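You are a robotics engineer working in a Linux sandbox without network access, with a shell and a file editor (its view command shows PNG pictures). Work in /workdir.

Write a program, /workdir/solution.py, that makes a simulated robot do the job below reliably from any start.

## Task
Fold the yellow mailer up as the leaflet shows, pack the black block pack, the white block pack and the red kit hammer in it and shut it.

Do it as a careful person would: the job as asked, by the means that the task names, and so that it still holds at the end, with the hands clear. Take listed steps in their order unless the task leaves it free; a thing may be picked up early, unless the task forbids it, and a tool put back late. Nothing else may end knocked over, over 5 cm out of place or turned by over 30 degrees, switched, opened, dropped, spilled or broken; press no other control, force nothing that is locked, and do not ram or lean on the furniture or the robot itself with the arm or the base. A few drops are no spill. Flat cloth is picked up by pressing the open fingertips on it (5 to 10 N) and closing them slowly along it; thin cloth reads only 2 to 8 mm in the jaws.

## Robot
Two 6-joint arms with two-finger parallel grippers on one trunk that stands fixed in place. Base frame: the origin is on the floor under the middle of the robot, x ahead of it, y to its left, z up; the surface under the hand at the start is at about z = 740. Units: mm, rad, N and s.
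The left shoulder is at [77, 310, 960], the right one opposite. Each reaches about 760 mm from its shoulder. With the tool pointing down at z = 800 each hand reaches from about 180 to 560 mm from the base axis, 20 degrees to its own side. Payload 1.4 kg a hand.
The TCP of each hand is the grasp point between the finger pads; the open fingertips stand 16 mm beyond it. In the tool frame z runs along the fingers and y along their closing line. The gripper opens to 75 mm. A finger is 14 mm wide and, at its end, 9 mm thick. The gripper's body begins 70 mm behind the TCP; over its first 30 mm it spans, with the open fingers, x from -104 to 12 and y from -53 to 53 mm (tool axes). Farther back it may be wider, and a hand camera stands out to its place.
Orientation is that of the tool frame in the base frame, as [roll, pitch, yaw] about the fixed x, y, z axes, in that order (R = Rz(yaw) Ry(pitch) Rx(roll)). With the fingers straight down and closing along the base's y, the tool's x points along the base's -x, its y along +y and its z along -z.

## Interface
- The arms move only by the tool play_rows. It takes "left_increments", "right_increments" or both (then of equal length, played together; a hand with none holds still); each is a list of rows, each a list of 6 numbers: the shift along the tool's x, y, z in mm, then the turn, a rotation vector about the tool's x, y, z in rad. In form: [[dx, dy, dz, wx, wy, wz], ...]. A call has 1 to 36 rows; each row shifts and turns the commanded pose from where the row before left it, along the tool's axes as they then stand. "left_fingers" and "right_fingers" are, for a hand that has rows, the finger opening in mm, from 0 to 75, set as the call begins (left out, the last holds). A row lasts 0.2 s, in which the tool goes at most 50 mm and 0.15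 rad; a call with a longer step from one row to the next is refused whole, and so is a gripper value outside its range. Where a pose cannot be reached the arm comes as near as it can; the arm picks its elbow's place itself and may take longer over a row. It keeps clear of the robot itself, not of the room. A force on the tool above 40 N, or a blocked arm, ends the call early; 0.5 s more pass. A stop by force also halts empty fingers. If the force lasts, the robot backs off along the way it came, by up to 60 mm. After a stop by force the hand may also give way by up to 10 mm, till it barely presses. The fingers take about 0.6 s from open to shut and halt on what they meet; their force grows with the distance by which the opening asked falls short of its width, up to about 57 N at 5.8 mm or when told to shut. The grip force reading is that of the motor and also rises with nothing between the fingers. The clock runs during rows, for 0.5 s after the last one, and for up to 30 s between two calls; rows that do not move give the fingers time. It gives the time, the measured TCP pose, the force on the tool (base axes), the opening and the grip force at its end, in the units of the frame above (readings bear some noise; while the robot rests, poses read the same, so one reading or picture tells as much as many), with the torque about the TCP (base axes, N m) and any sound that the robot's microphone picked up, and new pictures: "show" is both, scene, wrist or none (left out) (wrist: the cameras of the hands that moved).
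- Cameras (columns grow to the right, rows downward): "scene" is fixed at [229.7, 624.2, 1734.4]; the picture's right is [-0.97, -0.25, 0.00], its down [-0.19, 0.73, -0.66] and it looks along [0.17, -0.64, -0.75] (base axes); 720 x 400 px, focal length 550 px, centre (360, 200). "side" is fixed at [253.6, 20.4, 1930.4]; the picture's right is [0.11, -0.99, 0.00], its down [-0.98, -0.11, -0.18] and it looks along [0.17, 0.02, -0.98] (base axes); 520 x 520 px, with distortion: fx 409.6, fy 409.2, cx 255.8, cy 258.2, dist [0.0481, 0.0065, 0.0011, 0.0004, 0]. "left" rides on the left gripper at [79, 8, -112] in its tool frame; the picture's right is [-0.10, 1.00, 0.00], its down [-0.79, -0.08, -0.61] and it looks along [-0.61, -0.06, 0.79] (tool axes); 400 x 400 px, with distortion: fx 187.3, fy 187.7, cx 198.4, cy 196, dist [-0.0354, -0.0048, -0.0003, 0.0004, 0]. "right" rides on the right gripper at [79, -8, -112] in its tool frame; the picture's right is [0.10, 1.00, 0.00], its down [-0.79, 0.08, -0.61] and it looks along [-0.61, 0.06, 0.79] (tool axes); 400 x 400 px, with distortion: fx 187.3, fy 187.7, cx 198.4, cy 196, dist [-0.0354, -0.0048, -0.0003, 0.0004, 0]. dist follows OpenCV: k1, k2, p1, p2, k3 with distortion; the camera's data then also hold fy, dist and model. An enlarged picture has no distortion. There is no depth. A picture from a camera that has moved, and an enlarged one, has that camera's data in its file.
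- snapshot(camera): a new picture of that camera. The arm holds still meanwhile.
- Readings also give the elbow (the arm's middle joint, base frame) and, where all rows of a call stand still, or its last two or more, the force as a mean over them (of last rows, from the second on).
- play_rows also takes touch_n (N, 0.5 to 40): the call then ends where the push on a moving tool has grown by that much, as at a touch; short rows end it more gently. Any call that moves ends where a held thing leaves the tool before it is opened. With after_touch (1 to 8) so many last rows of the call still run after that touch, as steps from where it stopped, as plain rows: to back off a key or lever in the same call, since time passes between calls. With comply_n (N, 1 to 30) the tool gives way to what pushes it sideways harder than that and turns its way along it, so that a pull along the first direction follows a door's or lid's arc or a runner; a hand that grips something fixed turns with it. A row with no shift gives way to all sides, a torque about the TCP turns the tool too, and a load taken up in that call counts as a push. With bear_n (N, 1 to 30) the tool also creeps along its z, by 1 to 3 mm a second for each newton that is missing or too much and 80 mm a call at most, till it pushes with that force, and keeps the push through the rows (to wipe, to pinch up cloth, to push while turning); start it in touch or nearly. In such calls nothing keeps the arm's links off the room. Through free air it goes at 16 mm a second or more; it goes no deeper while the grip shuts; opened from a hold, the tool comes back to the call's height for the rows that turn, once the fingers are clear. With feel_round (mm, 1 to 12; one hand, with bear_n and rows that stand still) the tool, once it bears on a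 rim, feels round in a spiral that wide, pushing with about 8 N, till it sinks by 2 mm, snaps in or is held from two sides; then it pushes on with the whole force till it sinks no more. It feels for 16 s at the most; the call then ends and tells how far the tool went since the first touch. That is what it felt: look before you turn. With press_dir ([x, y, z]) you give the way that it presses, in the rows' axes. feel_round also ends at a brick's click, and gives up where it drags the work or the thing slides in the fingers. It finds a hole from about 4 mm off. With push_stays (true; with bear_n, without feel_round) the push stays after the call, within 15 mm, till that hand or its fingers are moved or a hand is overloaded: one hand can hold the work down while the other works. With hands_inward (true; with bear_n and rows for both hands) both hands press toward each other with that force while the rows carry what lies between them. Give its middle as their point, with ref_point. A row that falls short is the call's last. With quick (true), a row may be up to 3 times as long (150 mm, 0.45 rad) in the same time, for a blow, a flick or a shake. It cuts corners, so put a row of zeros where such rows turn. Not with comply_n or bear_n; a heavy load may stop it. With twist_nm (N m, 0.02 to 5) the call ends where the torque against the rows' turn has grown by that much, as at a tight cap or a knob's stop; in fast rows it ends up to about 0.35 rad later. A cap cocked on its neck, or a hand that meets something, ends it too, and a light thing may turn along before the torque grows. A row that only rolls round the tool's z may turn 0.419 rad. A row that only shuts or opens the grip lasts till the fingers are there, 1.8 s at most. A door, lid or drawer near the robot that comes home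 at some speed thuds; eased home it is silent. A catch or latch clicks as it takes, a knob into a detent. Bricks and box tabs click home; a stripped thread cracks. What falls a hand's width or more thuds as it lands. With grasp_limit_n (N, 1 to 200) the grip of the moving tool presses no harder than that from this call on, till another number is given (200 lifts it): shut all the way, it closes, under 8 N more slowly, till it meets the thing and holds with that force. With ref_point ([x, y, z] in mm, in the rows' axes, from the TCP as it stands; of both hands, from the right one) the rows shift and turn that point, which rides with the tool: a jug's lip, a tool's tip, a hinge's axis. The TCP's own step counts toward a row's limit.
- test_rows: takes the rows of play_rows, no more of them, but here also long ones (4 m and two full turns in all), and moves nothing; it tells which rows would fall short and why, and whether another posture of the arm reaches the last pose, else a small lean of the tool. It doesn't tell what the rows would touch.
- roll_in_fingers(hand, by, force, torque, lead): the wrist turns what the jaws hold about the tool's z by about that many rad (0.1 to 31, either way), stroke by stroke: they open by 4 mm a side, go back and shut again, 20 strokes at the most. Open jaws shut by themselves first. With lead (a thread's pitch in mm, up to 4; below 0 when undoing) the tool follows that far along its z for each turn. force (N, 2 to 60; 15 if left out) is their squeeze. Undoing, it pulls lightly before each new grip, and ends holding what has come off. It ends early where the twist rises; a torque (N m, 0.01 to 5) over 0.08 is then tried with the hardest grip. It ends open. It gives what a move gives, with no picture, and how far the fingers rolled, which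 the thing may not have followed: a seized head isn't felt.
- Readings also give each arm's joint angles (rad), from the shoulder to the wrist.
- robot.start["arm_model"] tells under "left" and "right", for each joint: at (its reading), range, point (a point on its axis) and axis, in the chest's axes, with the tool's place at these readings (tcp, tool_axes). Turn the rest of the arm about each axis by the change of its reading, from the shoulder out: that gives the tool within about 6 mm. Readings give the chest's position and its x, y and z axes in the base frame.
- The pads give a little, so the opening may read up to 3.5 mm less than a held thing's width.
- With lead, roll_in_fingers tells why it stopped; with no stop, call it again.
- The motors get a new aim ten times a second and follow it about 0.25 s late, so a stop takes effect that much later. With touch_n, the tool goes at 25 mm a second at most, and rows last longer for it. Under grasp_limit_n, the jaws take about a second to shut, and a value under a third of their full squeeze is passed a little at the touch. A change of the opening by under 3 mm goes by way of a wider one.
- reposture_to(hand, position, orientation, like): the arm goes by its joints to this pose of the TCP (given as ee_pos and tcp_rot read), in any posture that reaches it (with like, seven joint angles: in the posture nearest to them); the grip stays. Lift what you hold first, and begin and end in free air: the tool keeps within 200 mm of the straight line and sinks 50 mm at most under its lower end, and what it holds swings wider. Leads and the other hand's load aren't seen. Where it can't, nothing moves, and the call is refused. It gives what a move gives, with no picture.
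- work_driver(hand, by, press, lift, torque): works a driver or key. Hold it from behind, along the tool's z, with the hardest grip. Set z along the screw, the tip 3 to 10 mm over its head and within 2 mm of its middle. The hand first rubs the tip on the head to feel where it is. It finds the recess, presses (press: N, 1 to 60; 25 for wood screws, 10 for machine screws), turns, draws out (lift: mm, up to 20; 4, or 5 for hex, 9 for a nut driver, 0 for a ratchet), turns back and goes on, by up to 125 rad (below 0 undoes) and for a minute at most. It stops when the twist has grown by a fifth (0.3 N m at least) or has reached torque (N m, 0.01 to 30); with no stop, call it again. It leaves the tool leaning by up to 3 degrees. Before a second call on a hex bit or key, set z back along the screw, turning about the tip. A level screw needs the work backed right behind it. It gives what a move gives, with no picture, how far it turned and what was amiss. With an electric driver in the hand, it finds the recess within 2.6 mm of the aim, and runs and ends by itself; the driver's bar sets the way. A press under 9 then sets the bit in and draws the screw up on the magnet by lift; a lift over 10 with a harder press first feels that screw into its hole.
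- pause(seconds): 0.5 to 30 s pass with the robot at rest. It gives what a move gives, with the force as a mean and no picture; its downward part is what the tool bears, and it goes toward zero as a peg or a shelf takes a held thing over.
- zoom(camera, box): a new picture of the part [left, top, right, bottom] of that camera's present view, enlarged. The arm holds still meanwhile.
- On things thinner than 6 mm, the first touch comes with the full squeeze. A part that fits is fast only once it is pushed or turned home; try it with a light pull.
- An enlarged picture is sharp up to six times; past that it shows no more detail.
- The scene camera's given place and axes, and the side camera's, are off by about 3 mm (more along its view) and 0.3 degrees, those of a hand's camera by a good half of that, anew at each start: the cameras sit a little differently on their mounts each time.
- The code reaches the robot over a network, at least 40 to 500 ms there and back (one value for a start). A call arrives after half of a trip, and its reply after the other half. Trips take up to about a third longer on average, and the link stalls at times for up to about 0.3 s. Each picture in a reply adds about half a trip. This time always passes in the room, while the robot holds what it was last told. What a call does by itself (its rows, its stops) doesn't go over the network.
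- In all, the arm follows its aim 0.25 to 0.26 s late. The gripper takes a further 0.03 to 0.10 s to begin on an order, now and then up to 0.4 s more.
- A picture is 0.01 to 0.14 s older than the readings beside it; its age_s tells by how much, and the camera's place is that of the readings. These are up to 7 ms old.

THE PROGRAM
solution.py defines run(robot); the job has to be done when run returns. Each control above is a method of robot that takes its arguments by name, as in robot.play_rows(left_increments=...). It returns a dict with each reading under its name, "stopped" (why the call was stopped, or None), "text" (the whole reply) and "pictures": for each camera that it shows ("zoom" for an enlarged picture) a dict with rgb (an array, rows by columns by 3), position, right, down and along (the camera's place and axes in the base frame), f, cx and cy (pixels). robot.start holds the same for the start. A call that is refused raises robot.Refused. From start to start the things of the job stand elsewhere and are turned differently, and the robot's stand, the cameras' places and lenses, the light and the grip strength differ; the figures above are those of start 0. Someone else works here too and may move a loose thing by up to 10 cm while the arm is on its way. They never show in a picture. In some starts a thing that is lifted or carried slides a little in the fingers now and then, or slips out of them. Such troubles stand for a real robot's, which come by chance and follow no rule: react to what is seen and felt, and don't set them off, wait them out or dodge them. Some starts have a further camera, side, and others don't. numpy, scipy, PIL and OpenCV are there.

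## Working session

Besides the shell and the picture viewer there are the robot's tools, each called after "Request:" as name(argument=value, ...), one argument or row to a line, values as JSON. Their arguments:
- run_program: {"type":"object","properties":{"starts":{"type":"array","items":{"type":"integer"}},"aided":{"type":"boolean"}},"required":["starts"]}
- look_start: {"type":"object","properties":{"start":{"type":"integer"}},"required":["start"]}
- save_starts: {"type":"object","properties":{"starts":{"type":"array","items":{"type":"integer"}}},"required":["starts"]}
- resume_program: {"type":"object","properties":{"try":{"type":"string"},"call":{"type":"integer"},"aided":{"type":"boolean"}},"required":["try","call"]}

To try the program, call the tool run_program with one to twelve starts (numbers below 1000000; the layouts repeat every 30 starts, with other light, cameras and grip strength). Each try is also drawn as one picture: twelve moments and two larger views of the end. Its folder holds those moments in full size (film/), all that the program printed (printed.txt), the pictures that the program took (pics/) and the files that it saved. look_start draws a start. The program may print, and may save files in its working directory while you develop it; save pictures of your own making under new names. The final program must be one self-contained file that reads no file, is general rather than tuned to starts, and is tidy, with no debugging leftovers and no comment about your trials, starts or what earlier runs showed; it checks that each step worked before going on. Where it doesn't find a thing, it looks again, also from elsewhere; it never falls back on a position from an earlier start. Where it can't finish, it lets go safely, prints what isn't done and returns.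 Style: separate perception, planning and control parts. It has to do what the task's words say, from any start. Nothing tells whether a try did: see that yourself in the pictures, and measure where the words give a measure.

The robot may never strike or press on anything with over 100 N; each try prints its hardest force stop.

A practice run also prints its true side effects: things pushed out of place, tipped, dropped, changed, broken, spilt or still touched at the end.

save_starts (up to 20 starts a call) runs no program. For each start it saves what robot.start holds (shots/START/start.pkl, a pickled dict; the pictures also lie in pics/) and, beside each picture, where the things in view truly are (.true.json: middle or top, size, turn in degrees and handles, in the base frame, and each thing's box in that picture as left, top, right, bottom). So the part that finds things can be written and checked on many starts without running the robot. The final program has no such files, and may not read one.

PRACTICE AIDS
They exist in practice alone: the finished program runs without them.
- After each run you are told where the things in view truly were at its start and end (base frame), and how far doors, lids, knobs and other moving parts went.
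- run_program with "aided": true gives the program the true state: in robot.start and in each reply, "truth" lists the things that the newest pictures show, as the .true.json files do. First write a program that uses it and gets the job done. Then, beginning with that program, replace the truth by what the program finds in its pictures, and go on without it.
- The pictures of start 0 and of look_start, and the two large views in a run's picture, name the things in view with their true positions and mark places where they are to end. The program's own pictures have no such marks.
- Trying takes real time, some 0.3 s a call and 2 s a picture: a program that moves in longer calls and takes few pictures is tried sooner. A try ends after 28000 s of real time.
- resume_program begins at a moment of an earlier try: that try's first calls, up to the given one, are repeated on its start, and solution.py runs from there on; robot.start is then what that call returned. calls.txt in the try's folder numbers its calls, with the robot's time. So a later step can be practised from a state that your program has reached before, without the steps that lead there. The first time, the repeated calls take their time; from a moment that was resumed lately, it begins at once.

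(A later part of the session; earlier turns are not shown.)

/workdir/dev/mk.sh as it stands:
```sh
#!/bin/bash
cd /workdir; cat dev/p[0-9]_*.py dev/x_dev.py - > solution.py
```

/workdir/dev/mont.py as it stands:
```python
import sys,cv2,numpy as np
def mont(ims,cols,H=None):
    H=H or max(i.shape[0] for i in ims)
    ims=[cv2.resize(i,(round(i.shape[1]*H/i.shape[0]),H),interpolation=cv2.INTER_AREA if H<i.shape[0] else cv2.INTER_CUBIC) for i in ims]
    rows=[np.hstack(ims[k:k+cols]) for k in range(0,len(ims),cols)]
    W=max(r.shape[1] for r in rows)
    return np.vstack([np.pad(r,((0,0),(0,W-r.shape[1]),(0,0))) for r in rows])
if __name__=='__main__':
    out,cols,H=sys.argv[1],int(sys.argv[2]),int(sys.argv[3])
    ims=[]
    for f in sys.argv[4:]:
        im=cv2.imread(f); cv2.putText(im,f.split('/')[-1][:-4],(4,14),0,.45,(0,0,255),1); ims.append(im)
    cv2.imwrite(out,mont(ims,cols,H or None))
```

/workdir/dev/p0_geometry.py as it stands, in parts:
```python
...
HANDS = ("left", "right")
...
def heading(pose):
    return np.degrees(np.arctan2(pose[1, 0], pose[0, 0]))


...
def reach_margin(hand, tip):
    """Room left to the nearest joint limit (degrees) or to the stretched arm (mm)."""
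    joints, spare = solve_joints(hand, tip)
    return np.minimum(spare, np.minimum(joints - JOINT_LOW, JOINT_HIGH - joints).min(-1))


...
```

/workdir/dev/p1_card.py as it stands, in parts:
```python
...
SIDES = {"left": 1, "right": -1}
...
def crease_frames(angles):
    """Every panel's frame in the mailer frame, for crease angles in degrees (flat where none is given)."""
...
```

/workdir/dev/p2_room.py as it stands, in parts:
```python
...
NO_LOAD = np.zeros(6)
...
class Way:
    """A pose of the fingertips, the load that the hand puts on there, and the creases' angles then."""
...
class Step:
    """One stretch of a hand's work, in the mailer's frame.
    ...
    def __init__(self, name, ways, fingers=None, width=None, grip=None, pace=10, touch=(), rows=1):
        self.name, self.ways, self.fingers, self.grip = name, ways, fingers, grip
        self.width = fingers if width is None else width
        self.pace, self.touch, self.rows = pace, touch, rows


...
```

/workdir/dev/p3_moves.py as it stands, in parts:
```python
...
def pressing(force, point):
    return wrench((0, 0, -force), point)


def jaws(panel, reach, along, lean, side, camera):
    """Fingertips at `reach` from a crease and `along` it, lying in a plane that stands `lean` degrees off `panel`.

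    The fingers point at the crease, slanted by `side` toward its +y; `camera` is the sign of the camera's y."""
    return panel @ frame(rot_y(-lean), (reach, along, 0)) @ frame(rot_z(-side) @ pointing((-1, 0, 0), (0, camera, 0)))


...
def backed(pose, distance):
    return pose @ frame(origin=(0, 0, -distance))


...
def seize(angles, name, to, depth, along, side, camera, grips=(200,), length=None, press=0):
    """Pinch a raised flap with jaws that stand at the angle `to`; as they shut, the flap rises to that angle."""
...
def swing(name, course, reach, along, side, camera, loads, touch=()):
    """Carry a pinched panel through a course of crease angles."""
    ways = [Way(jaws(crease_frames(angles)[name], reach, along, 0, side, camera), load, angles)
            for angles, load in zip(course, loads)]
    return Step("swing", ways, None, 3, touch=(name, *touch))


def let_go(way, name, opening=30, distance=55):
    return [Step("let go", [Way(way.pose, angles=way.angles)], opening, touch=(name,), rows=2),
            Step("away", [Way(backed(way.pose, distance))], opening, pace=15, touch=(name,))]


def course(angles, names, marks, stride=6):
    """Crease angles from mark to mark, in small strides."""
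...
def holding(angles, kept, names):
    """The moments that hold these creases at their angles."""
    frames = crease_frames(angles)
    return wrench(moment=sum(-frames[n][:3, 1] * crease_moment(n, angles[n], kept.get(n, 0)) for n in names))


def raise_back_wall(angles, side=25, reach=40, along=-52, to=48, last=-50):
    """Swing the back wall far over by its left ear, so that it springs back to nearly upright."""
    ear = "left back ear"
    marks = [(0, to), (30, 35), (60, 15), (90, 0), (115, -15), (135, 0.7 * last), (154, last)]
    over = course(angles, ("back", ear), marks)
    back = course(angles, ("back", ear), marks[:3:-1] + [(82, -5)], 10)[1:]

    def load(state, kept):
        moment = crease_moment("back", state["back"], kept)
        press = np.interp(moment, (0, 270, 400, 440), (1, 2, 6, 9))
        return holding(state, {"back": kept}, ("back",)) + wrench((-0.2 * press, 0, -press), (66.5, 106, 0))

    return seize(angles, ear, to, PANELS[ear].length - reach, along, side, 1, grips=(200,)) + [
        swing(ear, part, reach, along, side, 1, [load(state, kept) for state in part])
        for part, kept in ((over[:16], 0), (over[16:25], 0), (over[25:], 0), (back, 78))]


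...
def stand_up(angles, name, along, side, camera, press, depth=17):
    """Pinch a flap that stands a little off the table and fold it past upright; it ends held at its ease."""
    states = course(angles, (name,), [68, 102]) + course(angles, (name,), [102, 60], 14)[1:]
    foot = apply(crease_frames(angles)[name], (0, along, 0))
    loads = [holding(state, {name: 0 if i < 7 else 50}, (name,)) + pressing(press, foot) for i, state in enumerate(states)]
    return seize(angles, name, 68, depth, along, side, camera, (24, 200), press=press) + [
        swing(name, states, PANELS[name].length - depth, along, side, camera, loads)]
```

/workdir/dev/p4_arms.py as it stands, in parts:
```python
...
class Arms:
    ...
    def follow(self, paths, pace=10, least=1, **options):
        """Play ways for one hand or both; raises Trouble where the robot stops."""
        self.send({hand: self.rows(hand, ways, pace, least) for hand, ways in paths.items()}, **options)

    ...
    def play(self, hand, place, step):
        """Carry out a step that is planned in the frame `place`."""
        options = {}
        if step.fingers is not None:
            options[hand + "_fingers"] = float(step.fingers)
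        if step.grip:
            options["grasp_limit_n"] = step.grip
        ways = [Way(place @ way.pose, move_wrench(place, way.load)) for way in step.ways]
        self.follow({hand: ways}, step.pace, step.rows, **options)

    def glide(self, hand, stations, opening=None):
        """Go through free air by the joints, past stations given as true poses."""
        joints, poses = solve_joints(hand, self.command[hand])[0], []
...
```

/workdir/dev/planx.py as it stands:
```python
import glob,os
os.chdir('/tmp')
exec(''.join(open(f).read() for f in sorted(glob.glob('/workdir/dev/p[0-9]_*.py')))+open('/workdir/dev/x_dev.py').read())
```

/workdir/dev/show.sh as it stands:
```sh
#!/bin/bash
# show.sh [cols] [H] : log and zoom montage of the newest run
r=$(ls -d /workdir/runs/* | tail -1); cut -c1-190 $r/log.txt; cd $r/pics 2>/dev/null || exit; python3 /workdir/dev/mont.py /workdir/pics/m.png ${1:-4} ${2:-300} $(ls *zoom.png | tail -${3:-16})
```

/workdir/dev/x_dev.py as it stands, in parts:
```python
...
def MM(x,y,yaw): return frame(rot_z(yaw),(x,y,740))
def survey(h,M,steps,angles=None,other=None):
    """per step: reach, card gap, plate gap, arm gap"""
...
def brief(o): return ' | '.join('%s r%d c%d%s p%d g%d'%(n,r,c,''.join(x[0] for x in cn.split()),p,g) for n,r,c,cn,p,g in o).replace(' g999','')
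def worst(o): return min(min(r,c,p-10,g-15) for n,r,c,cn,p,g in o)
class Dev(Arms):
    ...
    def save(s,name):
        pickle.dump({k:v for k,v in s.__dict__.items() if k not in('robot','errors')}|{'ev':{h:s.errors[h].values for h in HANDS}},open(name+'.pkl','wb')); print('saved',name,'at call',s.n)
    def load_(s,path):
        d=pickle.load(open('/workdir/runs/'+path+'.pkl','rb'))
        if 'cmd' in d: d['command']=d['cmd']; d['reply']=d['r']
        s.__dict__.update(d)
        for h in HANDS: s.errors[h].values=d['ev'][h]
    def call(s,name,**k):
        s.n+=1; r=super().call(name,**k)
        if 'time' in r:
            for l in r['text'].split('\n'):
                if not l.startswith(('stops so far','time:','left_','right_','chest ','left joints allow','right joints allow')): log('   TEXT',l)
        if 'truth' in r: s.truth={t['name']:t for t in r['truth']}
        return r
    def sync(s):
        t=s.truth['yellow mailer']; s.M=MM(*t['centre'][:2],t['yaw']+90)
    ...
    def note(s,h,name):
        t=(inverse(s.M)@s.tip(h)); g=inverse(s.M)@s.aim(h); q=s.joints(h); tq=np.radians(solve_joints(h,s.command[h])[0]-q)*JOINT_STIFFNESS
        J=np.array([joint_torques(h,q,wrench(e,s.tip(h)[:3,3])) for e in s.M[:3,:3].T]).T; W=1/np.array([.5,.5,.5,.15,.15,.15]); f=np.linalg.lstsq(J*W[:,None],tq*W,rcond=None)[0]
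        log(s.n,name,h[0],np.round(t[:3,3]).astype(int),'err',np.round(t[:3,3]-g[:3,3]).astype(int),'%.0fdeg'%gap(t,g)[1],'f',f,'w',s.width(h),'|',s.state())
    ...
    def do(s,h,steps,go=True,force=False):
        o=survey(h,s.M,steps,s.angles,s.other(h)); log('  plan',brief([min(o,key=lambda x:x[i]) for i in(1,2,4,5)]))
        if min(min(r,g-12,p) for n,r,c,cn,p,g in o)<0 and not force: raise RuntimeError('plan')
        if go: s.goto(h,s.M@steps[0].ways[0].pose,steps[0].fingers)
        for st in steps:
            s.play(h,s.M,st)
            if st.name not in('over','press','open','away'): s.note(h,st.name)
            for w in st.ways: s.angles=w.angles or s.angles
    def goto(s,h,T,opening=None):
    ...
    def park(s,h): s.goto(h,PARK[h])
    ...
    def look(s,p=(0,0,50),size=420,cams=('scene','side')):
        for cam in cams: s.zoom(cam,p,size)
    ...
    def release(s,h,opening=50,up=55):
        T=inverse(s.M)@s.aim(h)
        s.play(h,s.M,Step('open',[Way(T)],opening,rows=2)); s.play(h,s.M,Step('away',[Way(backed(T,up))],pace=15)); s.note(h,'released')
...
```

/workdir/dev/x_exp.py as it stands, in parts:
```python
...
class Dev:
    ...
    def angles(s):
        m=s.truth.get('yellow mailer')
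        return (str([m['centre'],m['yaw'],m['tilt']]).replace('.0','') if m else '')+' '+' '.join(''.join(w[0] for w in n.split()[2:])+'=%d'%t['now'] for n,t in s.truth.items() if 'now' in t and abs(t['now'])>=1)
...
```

Request:
resume_program(
  try="041_start0",
  call=66,
  aided=true,
)

```text
start 0: the program ran to its end; ended at 233 s after 24 calls; force stops 0; side effects: none; picture: runs/044_start0/film.png
truly, at the start (base frame, mm): yellow mailer middle [382.0, -214.0, 741.0], turned -98.0 degrees; black block pack middle [414.0, 159.0, 756.0], turned -121.0 degrees; yellow mailer inside top [386.0, -214.0, 743.0], turned -98.0 degrees; white block pack middle [490.0, 122.0, 756.0], turned -118.0 degrees; red kit hammer middle [605.0, 65.0, 756.0], turned -26.0 degrees; black two-by-six brick middle [374.0, 441.0, 746.0], turned -91.0 degrees; black two-by-six brick middle [324.0, 438.0, 746.0], turned 92.0 degrees; yellow two-by-two brick middle [423.0, 453.0, 746.0], turned 95.0 degrees; white base plate middle [380.0, 579.0, 742.0], turned -88.0 degrees; black two-by-four brick middle [426.0, 395.0, 746.0], turned 86.0 degrees; yellow mailer front wall middle [282.0, -200.0, 741.0], turned to 0.0 degrees (shut 90.0, open 0.0); black two-by-four brick middle [374.0, 364.0, 746.0], turned 88.0 degrees; black two-by-four brick middle [324.0, 362.0, 746.0], turned -90.0 degrees; yellow mailer left front ear middle [302.0, -66.0, 741.0], turned to -0.0 degrees (shut 90.0, open 0.0); yellow mailer left outer wall middle [403.0, -71.0, 741.0], turned to 0.0 degrees (shut 90.0, open 0.0); black two-by-four brick middle [420.0, 329.0, 746.0], turned -88.0 degrees
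truly, at the end (base frame, mm): yellow mailer middle [480.0, -250.0, 741.0], turned -41.0 degrees; black block pack middle [414.0, 159.0, 756.0], turned -121.0 degrees; yellow mailer inside top [483.0, -247.0, 743.0], turned -41.0 degrees; white block pack middle [490.0, 122.0, 756.0], turned -117.0 degrees; red kit hammer middle [605.0, 66.0, 756.0], turned -26.0 degrees; black two-by-four brick middle [324.0, 362.0, 746.0], turned -90.0 degrees; black two-by-four brick middle [420.0, 329.0, 746.0], turned -88.0 degrees; black two-by-four brick middle [374.0, 364.0, 746.0], turned 88.0 degrees; yellow mailer front wall middle [429.0, -308.0, 775.0], turned to 73.2 degrees (shut 90.0, open 0.0); yellow mailer right front ear middle [530.0, -397.0, 774.0], turned to -2.1 degrees (shut 90.0, open 0.0); black two-by-four brick middle [426.0, 395.0, 746.0], turned 86.0 degrees; black two-by-six brick middle [324.0, 438.0, 746.0], turned 92.0 degrees; black two-by-six brick middle [374.0, 441.0, 746.0], turned -91.0 degrees; yellow two-by-two brick middle [423.0, 453.0, 746.0], turned 95.0 degrees; folded yellow t-shirt middle [420.0, -755.0, 771.0], turned -89.0 degrees; yellow mailer left front ear middle [328.0, -219.0, 774.0], turned to -1.9 degrees (shut 90.0, open 0.0)
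truly, parts that move: yellow mailer front wall turns from 90 (shut) to 0 (open) degrees: 0 at the start, 0 to 74.8 on the way, 73.2 at the end; yellow mailer left front ear turns from 90 (shut) to 0 (open) degrees: -0 at the start, -2.2 to -0 on the way, -1.9 at the end; yellow mailer left outer wall turns from 90 (shut) to 0 (open) degrees: 0 at the start, 0 to 1.9 on the way, 0.3 at the end; yellow mailer right front ear turns from 90 (shut) to 0 (open) degrees: -2.2 at the start, -2.2 to -2.1 on the way, -2.1 at the end; yellow mailer right wall top turns from 90 (shut) to 0 (open) degrees: 0.1 at the start, 0.1 to 0.1 on the way, 0.1 at the end; yellow mailer right outer wall turns from 90 (shut) to 0 (open) degrees: 0.1 at the start, -0 to 0.1 on the way, -0 at the end; yellow mailer right inner wall turns from 90 (shut) to 0 (open) degrees: 0 at the start, 0 to 0 on the way, 0 at the end; yellow mailer left back ear turns from 90 (shut) to 0 (open) degrees: 27 at the start, -45.1 to 66.6 on the way, -6.2 at the end
saved back at call 90
```

```bash
cd /workdir; dev/show.sh 2 400| cut -c1-150
```

```text
  plan over r44 c24lo p116 g75 | down r53 c18lo p133 g121 | over r44 c24lo p116 g75 | over r44 c24lo p116 g75
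69 down r [ 93 148  19] err [-2  3  4] 0deg f [ 0.9 -1.  -2.2] w 33.8 | [426, -251, 742, 26, 0] lbe=27 lfe=-2 fw=74
70 close r [ 94 146  19] err [0 1 5] 0deg f [ 0.8 -0.6 -2.6] w 18.9 | [426, -250, 742, 25, 0] lbe=25 lfe=-2 fw=74
71 squeeze r [ 95 128  43] err [ 0 -8 14] 3deg f [ 1.1  0.6 -5.1] w 1.9 | [427, -248, 742, 26, 0] lbe=63 lfe=-2 fw=74
72 squeeze r [ 95 123  45] err [1 2 5] 1deg f [ 0.7 -0.6 -2.7] w 1.6 | [427, -248, 742, 26, 0] lbe=66 lfe=-2 fw=74
73 swing r [ 95 129  43] err [1 2 6] 1deg f [ 0.7 -1.1 -2.8] w 1.6 | [427, -248, 742, 26, 0] lbe=60 lfe=-2 fw=74
75 released r [ 77 153  81] err [-4  0 -2] 1deg f [ 0.4 -0.1  0.5] w 49.7 | [427, -248, 742, 26, 0] lbe=47 lfe=-2 fw=74
  plan squeeze r12 c25t p225 g403 | swing r43 c4lw p113 g266 | swing r37 c19lw p102 g248 | swing r37 c19lw p102 g248
79 down l [118 133  36] err [1 1 4] 0deg f [-0.3 -1.2 -1. ] w 25.3 | [427, -248, 742, 26, 0] lbe=47 lfe=-2 rfe=-2
80 close l [117 132  35] err [1 0 3] 1deg f [-0.2 -0.5 -0.7] w 2.0 | [430, -246, 742, 27, 0] lbe=49 lfe=-2 fw=74
81 squeeze l [117 132  36] err [0 1 3] 0deg f [-0.2 -0.7 -0.7] w 1.7 | [430, -246, 742, 27, 0] lbe=50 lfe=-2 fw=74
82 swing l [ 64 147  50] err [-3  1 -2] 1deg f [ 0.6 -1.3 -2.9] w 1.7 | [426, -256, 743, 24, 1] lfe=-2 bw=87 fw=74
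83 swing l [ 42 138  52] err [-6  0 -1] 2deg f [-0.   0.5 -6. ] w 1.7 | [424, -259, 741, 23, 0] lbe=-32 lfe=-2 bw=135 fw=74
84 swing l [ 36 133  54] err [1 1 3] 4deg f [ -1.4  -0.3 -10.3] w 1.8 | [422, -262, 741, 23, 0] lbe=-45 lfe=-2 bw=143 fw=73
85 swing l [ 76 150  47] err [-1  5 -3] 1deg f [-0.4 -2.3 -2.1] w 1.7 | [471, -254, 754, 42, 5] lbe=-20 llw=4 lwt=1 low=1 bw=81 lfe=-1 l=2 fw=73
87 released l [ 85 194  72] err [ 0 -1 -2] 1deg f [-0.1  1.6  1.4] w 50.2 | [480, -250, 741, 49, 0] llw=1 lbe=-6 bw=70 lfe=-1 fw=73
```

```bash
cd /workdir
python3 - <<'E'
s=open('dev/p3_moves.py').read()
s=s.replace("(135, 0.7 * last), (154, last)]","(135, 0.7 * last), (148, last)]").replace("marks[:3:-1] + [(82, -5)], 10)","[marks[-1], (120, -25), (85, -16)], 10)").replace("to=48, last=-50","to=52, last=-45").replace("side=25, reach=40, along=-52","side=26, reach=40, along=-50")
open('dev/p3_moves.py','w').write(s)
E
dev/mk.sh <<'E'
def run(robot):
    d=Dev(robot); d.load_('041_start0/spanned'); d.sync(); e='left back ear'
    d.do('right',stand_up(d.angles,e,-28,-15,1,0.5,20)); d.release('right'); d.park('right'); d.sync(); d.angles[e]=50
    st=raise_back_wall(d.angles); d.do('left',st[:-1]); d.call('pause',seconds=30); d.note('left','paused'); d.do('left',st[-1:],go=False); d.release('left'); d.sync(); d.angles.update({'back':72,e:-12}); d.park('left'); d.look(); d.save('back')
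E
```

```text
(no output)
```

Request:
resume_program(
  try="041_start0",
  call=66,
  aided=true,
)

```text
start 0: the program ran to its end; ended at 261 s after 25 calls; force stops 0; side effects: none; picture: runs/045_start0/film.png
truly, at the start (base frame, mm): yellow mailer middle [382.0, -214.0, 741.0], turned -98.0 degrees; black block pack middle [414.0, 159.0, 756.0], turned -121.0 degrees; yellow mailer inside top [386.0, -214.0, 743.0], turned -98.0 degrees; white block pack middle [490.0, 122.0, 756.0], turned -118.0 degrees; red kit hammer middle [605.0, 65.0, 756.0], turned -26.0 degrees; black two-by-six brick middle [374.0, 441.0, 746.0], turned -91.0 degrees; black two-by-six brick middle [324.0, 438.0, 746.0], turned 92.0 degrees; yellow two-by-two brick middle [423.0, 453.0, 746.0], turned 95.0 degrees; white base plate middle [380.0, 579.0, 742.0], turned -88.0 degrees; black two-by-four brick middle [426.0, 395.0, 746.0], turned 86.0 degrees; yellow mailer front wall middle [282.0, -200.0, 741.0], turned to 0.0 degrees (shut 90.0, open 0.0); black two-by-four brick middle [374.0, 364.0, 746.0], turned 88.0 degrees; black two-by-four brick middle [324.0, 362.0, 746.0], turned -90.0 degrees; yellow mailer left front ear middle [302.0, -66.0, 741.0], turned to -0.0 degrees (shut 90.0, open 0.0); yellow mailer left outer wall middle [403.0, -71.0, 741.0], turned to 0.0 degrees (shut 90.0, open 0.0); black two-by-four brick middle [420.0, 329.0, 746.0], turned -88.0 degrees
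truly, at the end (base frame, mm): yellow mailer middle [406.0, -253.0, 741.0], turned -77.0 degrees; black block pack middle [414.0, 159.0, 756.0], turned -121.0 degrees; yellow mailer inside top [409.0, -252.0, 743.0], turned -77.0 degrees; white block pack middle [490.0, 122.0, 756.0], turned -117.0 degrees; red kit hammer middle [605.0, 66.0, 756.0], turned -26.0 degrees; yellow mailer right front ear middle [361.0, -402.0, 774.0], turned to -2.1 degrees (shut 90.0, open 0.0); yellow mailer right lid wing middle [511.0, -356.0, 878.0], turned to 0.9 degrees (shut 90.0, open 0.0); yellow mailer right inner wall middle [456.0, -469.0, 742.0], turned to -0.2 degrees (shut 90.0, open 0.0); yellow mailer right wall top middle [447.0, -431.0, 742.0], turned to -0.0 degrees (shut 90.0, open 0.0); black two-by-four brick middle [324.0, 362.0, 746.0], turned -90.0 degrees; black two-by-four brick middle [420.0, 329.0, 746.0], turned -88.0 degrees; black two-by-four brick middle [374.0, 364.0, 746.0], turned 88.0 degrees; yellow mailer right outer wall middle [438.0, -393.0, 742.0], turned to 0.1 degrees (shut 90.0, open 0.0); yellow mailer right back ear middle [508.0, -367.0, 775.0], turned to -8.4 degrees (shut 90.0, open 0.0); yellow mailer front wall middle [331.0, -271.0, 775.0], turned to 73.4 degrees (shut 90.0, open 0.0); yellow mailer tuck flap middle [491.0, -233.0, 973.0], turned to 0.0 degrees (shut 90.0, open 0.0)
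truly, parts that move: yellow mailer front wall turns from 90 (shut) to 0 (open) degrees: 0 at the start, 0 to 74.8 on the way, 73.4 at the end; yellow mailer left front ear turns from 90 (shut) to 0 (open) degrees: -0 at the start, -2.2 to -0 on the way, -2.1 at the end; yellow mailer left outer wall turns from 90 (shut) to 0 (open) degrees: 0 at the start, 0 to 2 on the way, 0.4 at the end; yellow mailer right front ear turns from 90 (shut) to 0 (open) degrees: -2.2 at the start, -2.2 to -2.1 on the way, -2.1 at the end; yellow mailer right wall top turns from 90 (shut) to 0 (open) degrees: 0.1 at the start, -0 to 0.1 on the way, -0 at the end; yellow mailer right outer wall turns from 90 (shut) to 0 (open) degrees: 0.1 at the start, -0 to 0.1 on the way, 0.1 at the end; yellow mailer right inner wall turns from 90 (shut) to 0 (open) degrees: 0 at the start, -0.2 to 0 on the way, -0.2 at the end; yellow mailer left back ear turns from 90 (shut) to 0 (open) degrees: 27 at the start, -41.4 to 66.4 on the way, -2.5 at the end
saved back at call 91
```

```bash
cd /workdir; dev/show.sh 2 400| cut -c1-150 | tail -8
```

```text
81 squeeze l [118 131  37] err [1 0 4] 1deg f [-0.3 -0.6 -0.8] w 1.8 | [429, -249, 742, 26, 0] lbe=50 lfe=-2 fw=74
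82 swing l [ 64 146  51] err [-3  0 -1] 1deg f [ 0.5 -0.3 -2.4] w 1.7 | [425, -260, 742, 24, 0] lfe=-2 bw=86 fw=74
83 swing l [ 40 141  50] err [-6  1 -2] 2deg f [-0.   0.2 -6.2] w 1.6 | [425, -262, 741, 23, 0] lbe=-28 lfe=-2 bw=135 fw=73
84 swing l [ 37 136  54] err [-2  2  2] 2deg f [-0.6 -1.2 -9.9] w 1.6 | [425, -262, 741, 23, 0] lbe=-41 lfe=-2 bw=142 fw=73
85 paused l [ 35 137  52] err [-4  3  0] 2deg f [-0.4 -1.  -9.5] w 1.6 | [422, -263, 742, 22, 0] lbe=-40 lfe=-2 bw=144 fw=73
  plan swing r44 c4lw p120 g275 | swing r44 c4lw p120 g275 | swing r44 c4lw p120 g275 | swing r44 c4lw p120 g275
86 swing l [ 80 145  49] err [-2  1 -1] 1deg f [-0.1 -0.2 -1.1] w 1.6 | [405, -254, 755, 13, 5] lbe=-2 llw=1 lwt=2 low=2 lfe=-2 bw=86 rfe=-2 fw=73
88 released l [ 98 191  70] err [ 0 -1 -3] 1deg f [0.  1.6 1.4] w 49.9 | [406, -253, 741, 13, 0] lbe=-2 lfe=-2 bw=84 rfe=-2
```

```bash
cd /workdir
dev/mk.sh <<'E'
import time
def run(robot):
    d=Dev(robot); d.load_('040_start0/carried'); d.sync(); d.angles['front']=46; n='front'
    for k,t in enumerate((5,10,15,30,60,120)):
        c=course(d.angles,(n,),[88,110]); L=lambda c:[holding(s,{n:d.angles[n]},(n,))+pressing(3,(-66.5,40,0)) for s in c]
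        st=seize(d.angles,n,88,24,-40,35,-1)+[swing(n,c,47,-40,35,-1,L(c))]
        for s in st:
            if s is st[0]: d.goto('left',d.M@s.ways[0].pose,s.fingers)
            d.play('left',d.M,s)
        t0=time.time()
        while t>0: d.call('pause',seconds=min(t,30)); t-=30
        d.note('left','held %.0f %.1f'%(d.reply['time'],time.time()-t0)); c=course(d.angles,(n,),[110,80]); d.play('left',d.M,swing(n,c,47,-40,35,-1,[NO_LOAD]*len(c))); d.release('left'); d.sync()
        if k in(3,5): d.call('pause',seconds=30); d.note('left','rested')
        d.angles[n]=d.truth['yellow mailer front wall']['now']
E
```

```text
(no output)
```

Request:
resume_program(
  try="040_start0",
  call=48,
  aided=true,
)

```text
start 0: the program ran to its end; ended at 531 s after 66 calls; force stops 0; side effects: none; picture: runs/046_start0/film.png
truly, at the start (base frame, mm): yellow mailer middle [382.0, -214.0, 741.0], turned -98.0 degrees; black block pack middle [414.0, 159.0, 756.0], turned -121.0 degrees; yellow mailer inside top [386.0, -214.0, 743.0], turned -98.0 degrees; white block pack middle [490.0, 122.0, 756.0], turned -118.0 degrees; red kit hammer middle [605.0, 65.0, 756.0], turned -26.0 degrees; black two-by-six brick middle [374.0, 441.0, 746.0], turned -91.0 degrees; black two-by-six brick middle [324.0, 438.0, 746.0], turned 92.0 degrees; yellow two-by-two brick middle [423.0, 453.0, 746.0], turned 95.0 degrees; white base plate middle [380.0, 579.0, 742.0], turned -88.0 degrees; black two-by-four brick middle [426.0, 395.0, 746.0], turned 86.0 degrees; yellow mailer front wall middle [282.0, -200.0, 741.0], turned to 0.0 degrees (shut 90.0, open 0.0); black two-by-four brick middle [374.0, 364.0, 746.0], turned 88.0 degrees; black two-by-four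 brick middle [324.0, 362.0, 746.0], turned -90.0 degrees; yellow mailer left front ear middle [302.0, -66.0, 741.0], turned to -0.0 degrees (shut 90.0, open 0.0); yellow mailer left outer wall middle [403.0, -71.0, 741.0], turned to 0.0 degrees (shut 90.0, open 0.0); black two-by-four brick middle [420.0, 329.0, 746.0], turned -88.0 degrees
truly, at the end (base frame, mm): yellow mailer middle [444.0, -251.0, 742.0], turned -65.0 degrees; black block pack middle [414.0, 159.0, 756.0], turned -121.0 degrees; yellow mailer inside top [448.0, -249.0, 743.0], turned -65.0 degrees; white block pack middle [490.0, 122.0, 756.0], turned -118.0 degrees; red kit hammer middle [605.0, 66.0, 756.0], turned -26.0 degrees; yellow mailer left front ear middle [314.0, -162.0, 772.0], turned to 0.0 degrees (shut 90.0, open 0.0); yellow mailer front wall middle [369.0, -285.0, 773.0], turned to 64.3 degrees (shut 90.0, open 0.0); yellow mailer left outer wall middle [384.0, -120.0, 742.0], turned to 0.1 degrees (shut 90.0, open 0.0); yellow mailer left wall top middle [368.0, -84.0, 742.0], turned to -0.0 degrees (shut 90.0, open 0.0); yellow mailer left inner wall middle [352.0, -49.0, 742.0], turned to -0.0 degrees (shut 90.0, open 0.0); yellow mailer left back ear middle [479.0, -86.0, 742.0], turned to 0.2 degrees (shut 90.0, open 0.0); yellow mailer right front ear middle [426.0, -407.0, 772.0], turned to 0.0 degrees (shut 90.0, open 0.0); yellow mailer back wall middle [537.0, -208.0, 742.0], turned to -0.0 degrees (shut 90.0, open 0.0); yellow mailer right outer wall middle [504.0, -381.0, 742.0], turned to 0.1 degrees (shut 90.0, open 0.0); yellow mailer right wall top middle [520.0, -417.0, 742.0], turned to -0.0 degrees (shut 90.0, open 0.0); yellow mailer right back ear middle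 [592.0, -331.0, 742.0], turned to 0.7 degrees (shut 90.0, open 0.0)
truly, parts that move: yellow mailer front wall turns from 90 (shut) to 0 (open) degrees: 0 at the start, 0 to 109.8 on the way, 64.3 at the end; yellow mailer left front ear turns from 90 (shut) to 0 (open) degrees: -0 at the start, -0 to -0 on the way, 0 at the end; yellow mailer left outer wall turns from 90 (shut) to 0 (open) degrees: 0 at the start, 0 to 0.2 on the way, 0.1 at the end; yellow mailer right inner wall turns from 90 (shut) to 0 (open) degrees: 0 at the start, 0 to 0 on the way, -0 at the end; yellow mailer right wall top turns from 90 (shut) to 0 (open) degrees: 0 at the start, 0 to 0 on the way, -0 at the end; yellow mailer right outer wall turns from 90 (shut) to 0 (open) degrees: 0 at the start, 0 to 1.2 on the way, 0.1 at the end; yellow mailer right front ear turns from 90 (shut) to 0 (open) degrees: -0 at the start, -0 to -0 on the way, 0 at the end; yellow mailer right back ear turns from 90 (shut) to 0 (open) degrees: 0 at the start, 0 to 1.3 on the way, 0.7 at the end
```

```bash
cd /workdir; dev/show.sh 2 400| cut -c1-150
```

```text
55 held 144 6.9 l [-51  33  48] err [ 0 -7  2] 2deg f [-0.3  2.2 -1.8] w 2.4 | [428, -248, 743, 24, 1] fw=108
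58 released l [-82  71  88] err [ 1  0 -4] 0deg f [-0.2  0.8  1.3] w 49.5 | [429, -247, 742, 26, 0] fw=62
65 held 170 14.0 l [-56  43  42] err [-5  3 -4] 1deg f [ 0.1  0.7 -1.9] w 3.1 | [427, -243, 741, 25, 0] fw=109
68 released l [-79  69  89] err [ 3 -2 -3] 0deg f [-0.4  0.9  1.2] w 49.8 | [433, -246, 742, 26, 0] fw=63
75 held 203 21.7 l [-54  41  41] err [-4  1 -4] 1deg f [ 0.1  1.2 -1.6] w 2.3 | [433, -246, 741, 25, 0] fw=109
78 released l [-81  72  88] err [ 2  0 -4] 0deg f [-0.2  0.6  1. ] w 49.9 | [436, -248, 742, 26, 0] fw=64
85 held 250 49.0 l [-57  43  40] err [-7  3 -6] 1deg f [ 0.4  1.2 -1.4] w 2.6 | [433, -246, 742, 24, 0] fw=109
88 released l [-83  73  88] err [ 0  1 -4] 1deg f [0.  0.4 0.9] w 50.5 | [438, -248, 742, 25, 0] fw=64
89 rested l [-86  72  88] err [ 0  1 -4] 1deg f [0.  0.4 0.9] w 50.5 | [438, -248, 742, 25, 0] fw=64
97 held 357 95.4 l [-55  40  41] err [-4  0 -4] 1deg f [ 0.1  1.4 -1.5] w 2.3 | [439, -248, 741, 24, 0] fw=109
100 released l [-81  72  89] err [ 1  0 -3] 0deg f [-0.2  0.6  1. ] w 50.3 | [442, -250, 741, 25, 0] fw=64
110 held 496 166.9 l [-55  41  42] err [-4  1 -4] 1deg f [ 0.   1.  -1.8] w 2.2 | [441, -249, 741, 24, 0] fw=109
113 released l [-82  71  88] err [ 1 -1 -4] 0deg f [-0.1  0.8  1.1] w 49.5 | [444, -251, 742, 25, 0] fw=64
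114 rested l [-84  73  88] err [ 0  0 -4] 1deg f [-0.1  0.6  1. ] w 49.5 | [444, -251, 742, 25, 0] fw=64
```

```bash
cd /workdir
cat >> dev/p3_moves.py <<'E'


def pinch(angles, name, reach, along, side, camera, opening=36):
    """Take hold of a panel that stands free."""
    pose = jaws(crease_frames(angles)[name], reach, along, 0, side, camera)
    return [Step("over", [Way(backed(pose, 70), angles=angles), Way(backed(pose, 35))], opening),
            Step("down", [Way(pose)], opening, pace=7, touch=(name,)),
            Step("close", [Way(pose)], 0, 3, grip=200, touch=(name,), rows=6)]


def fold(angles, name, most, reach, along, side, camera):
    """Fold a free flap, hold it there until the crease has set, and bring it back to its ease."""
    kept = 0.654 * most - 7
    over = course(angles, (name,), [angles.get(name, 0), most], 8)
    back = course(angles, (name,), [most, kept + 3], 12)[1:]
    there = swing(name, over, reach, along, side, camera, [holding(state, {}, (name,)) for state in over])
    home = swing(name, back, reach, along, side, camera, [holding(state, {name: kept}, (name,)) for state in back])
    there.hold = 11
    return pinch(angles, name, reach, along, side, camera) + [there, home] + let_go(home.ways[-1], name, 36, 65)
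E
python3 - <<'E'
s=open('dev/p2_room.py').read()
s=s.replace("self.pace, self.touch, self.rows = pace, touch, rows","self.pace, self.touch, self.rows, self.hold = pace, touch, rows, 0")
open('dev/p2_room.py','w').write(s)
s=open('dev/p4_arms.py').read()
s=s.replace("        self.follow({hand: ways}, step.pace, step.rows, **options)\n","        self.follow({hand: ways}, step.pace, step.rows, **options)\n        if step.hold:\n            self.call(\"pause\", seconds=step.hold)\n")
open('dev/p4_arms.py','w').write(s)
open('dev/planx.py','a').write('''
import itertools as it
def best(h,Ms,f,opts,n=3,other=None):
    res=[]
    for o in opts:
        st=f(*o); P=np.array([w.pose for s in st for w in s.ways])
        if min(min(reach_margin(h,M@P)) for M in Ms)<0: continue
        s=sum((survey(h,M,st,other=other) for M in Ms),[]); res.append((int(worst(s)),o,brief([min(s,key=lambda x:min(x[1],x[2],x[4]-10,x[5]-15))])))
    return h[0]+' '+str(sorted(res)[::-1][:n]).replace("'",'').replace(', ',' ')
''')
E
cat > /tmp/t.py <<'E'
exec(open('/workdir/dev/planx.py').read())
A={'front':86,'back':85}
for M in (MM(420,-250,25),MM(400,-250,0),MM(400,-250,-20)):
  print(M[:2,3],round(heading(M)))
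  for sd,s in SIDES.items():
    for w,t in(('front',-1),('back',1)):
      e=f'{sd} {w} ear'; k=s*t
      print('  ',e,[best(h,[M],lambda sg,c:fold(A,e,125,44,-46*k,k*(90-sg),c*k),it.product((-30,-15,0,15,30,40,50),(1,-1)),2) for h in HANDS])
E
time python3 /tmp/t.py
```

```text
[ 420. -250.] 25
   left front ear ['l []', 'r [(14 (-15 -1) swing r36 c14f p45) (6 (-30 -1) swing r25 c6f p19)]']
   left back ear ['l []', 'r [(-30 (30 1) swing r13 c-30t p69) (-32 (0 1) down r28 c-32lw p211)]']
   right front ear ['l []', 'r [(14 (-15 -1) swing r51 c14f p132) (6 (-30 -1) swing r45 c6f p109)]']
   right back ear ['l []', 'r [(-32 (0 1) down r1 c-32rw p302)]']
[ 400. -250.] 0
   left front ear ['l []', 'r [(14 (-15 -1) swing r51 c14f p61) (6 (-30 -1) swing r36 c6f p37)]']
   left back ear ['l []', 'r [(-32 (0 1) down r7 c-32lw p260)]']
   right front ear ['l []', 'r [(14 (-15 -1) swing r41 c14f p61) (6 (-30 -1) swing r27 c6f p37)]']
   right back ear ['l []', 'r [(-32 (0 1) down r20 c-32rw p260) (-36 (15 1) swing r13 c-36t p134)]']
[ 400. -250.] -20
   left front ear ['l []', 'r [(14 (-15 -1) swing r39 c14f p101) (6 (-30 -1) swing r31 c6f p78)]']
   left back ear ['l []', 'r []']
   right front ear ['l []', 'r [(14 (-15 -1) swing r23 c14f p32) (-33 (0 -1) swing r51 c-33t p73)]']
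   right back ear ['l []', 'r [(-16 (40 1) down r14 c-16rw p189) (-29 (30 1) swing r21 c-29t p60)]']
real	0m22.715s
user	0m19.621s
sys	0m0.439s
```

```bash
cd /workdir; wc -l dev/*.py; ls runs | tail -5
```

```text
   26 dev/base0.py
   32 dev/calib1.py
   24 dev/calib2.py
   23 dev/calib3.py
   23 dev/cam.py
   74 dev/geo.py
   13 dev/mont.py
  249 dev/p0_geometry.py
   81 dev/p1_card.py
   43 dev/p2_room.py
  164 dev/p3_moves.py
  103 dev/p4_arms.py
   12 dev/planx.py
   93 dev/x_dev.py
  152 dev/x_exp.py
 1112 total
042_start0
043_start0
044_start0
045_start0
046_start0
```

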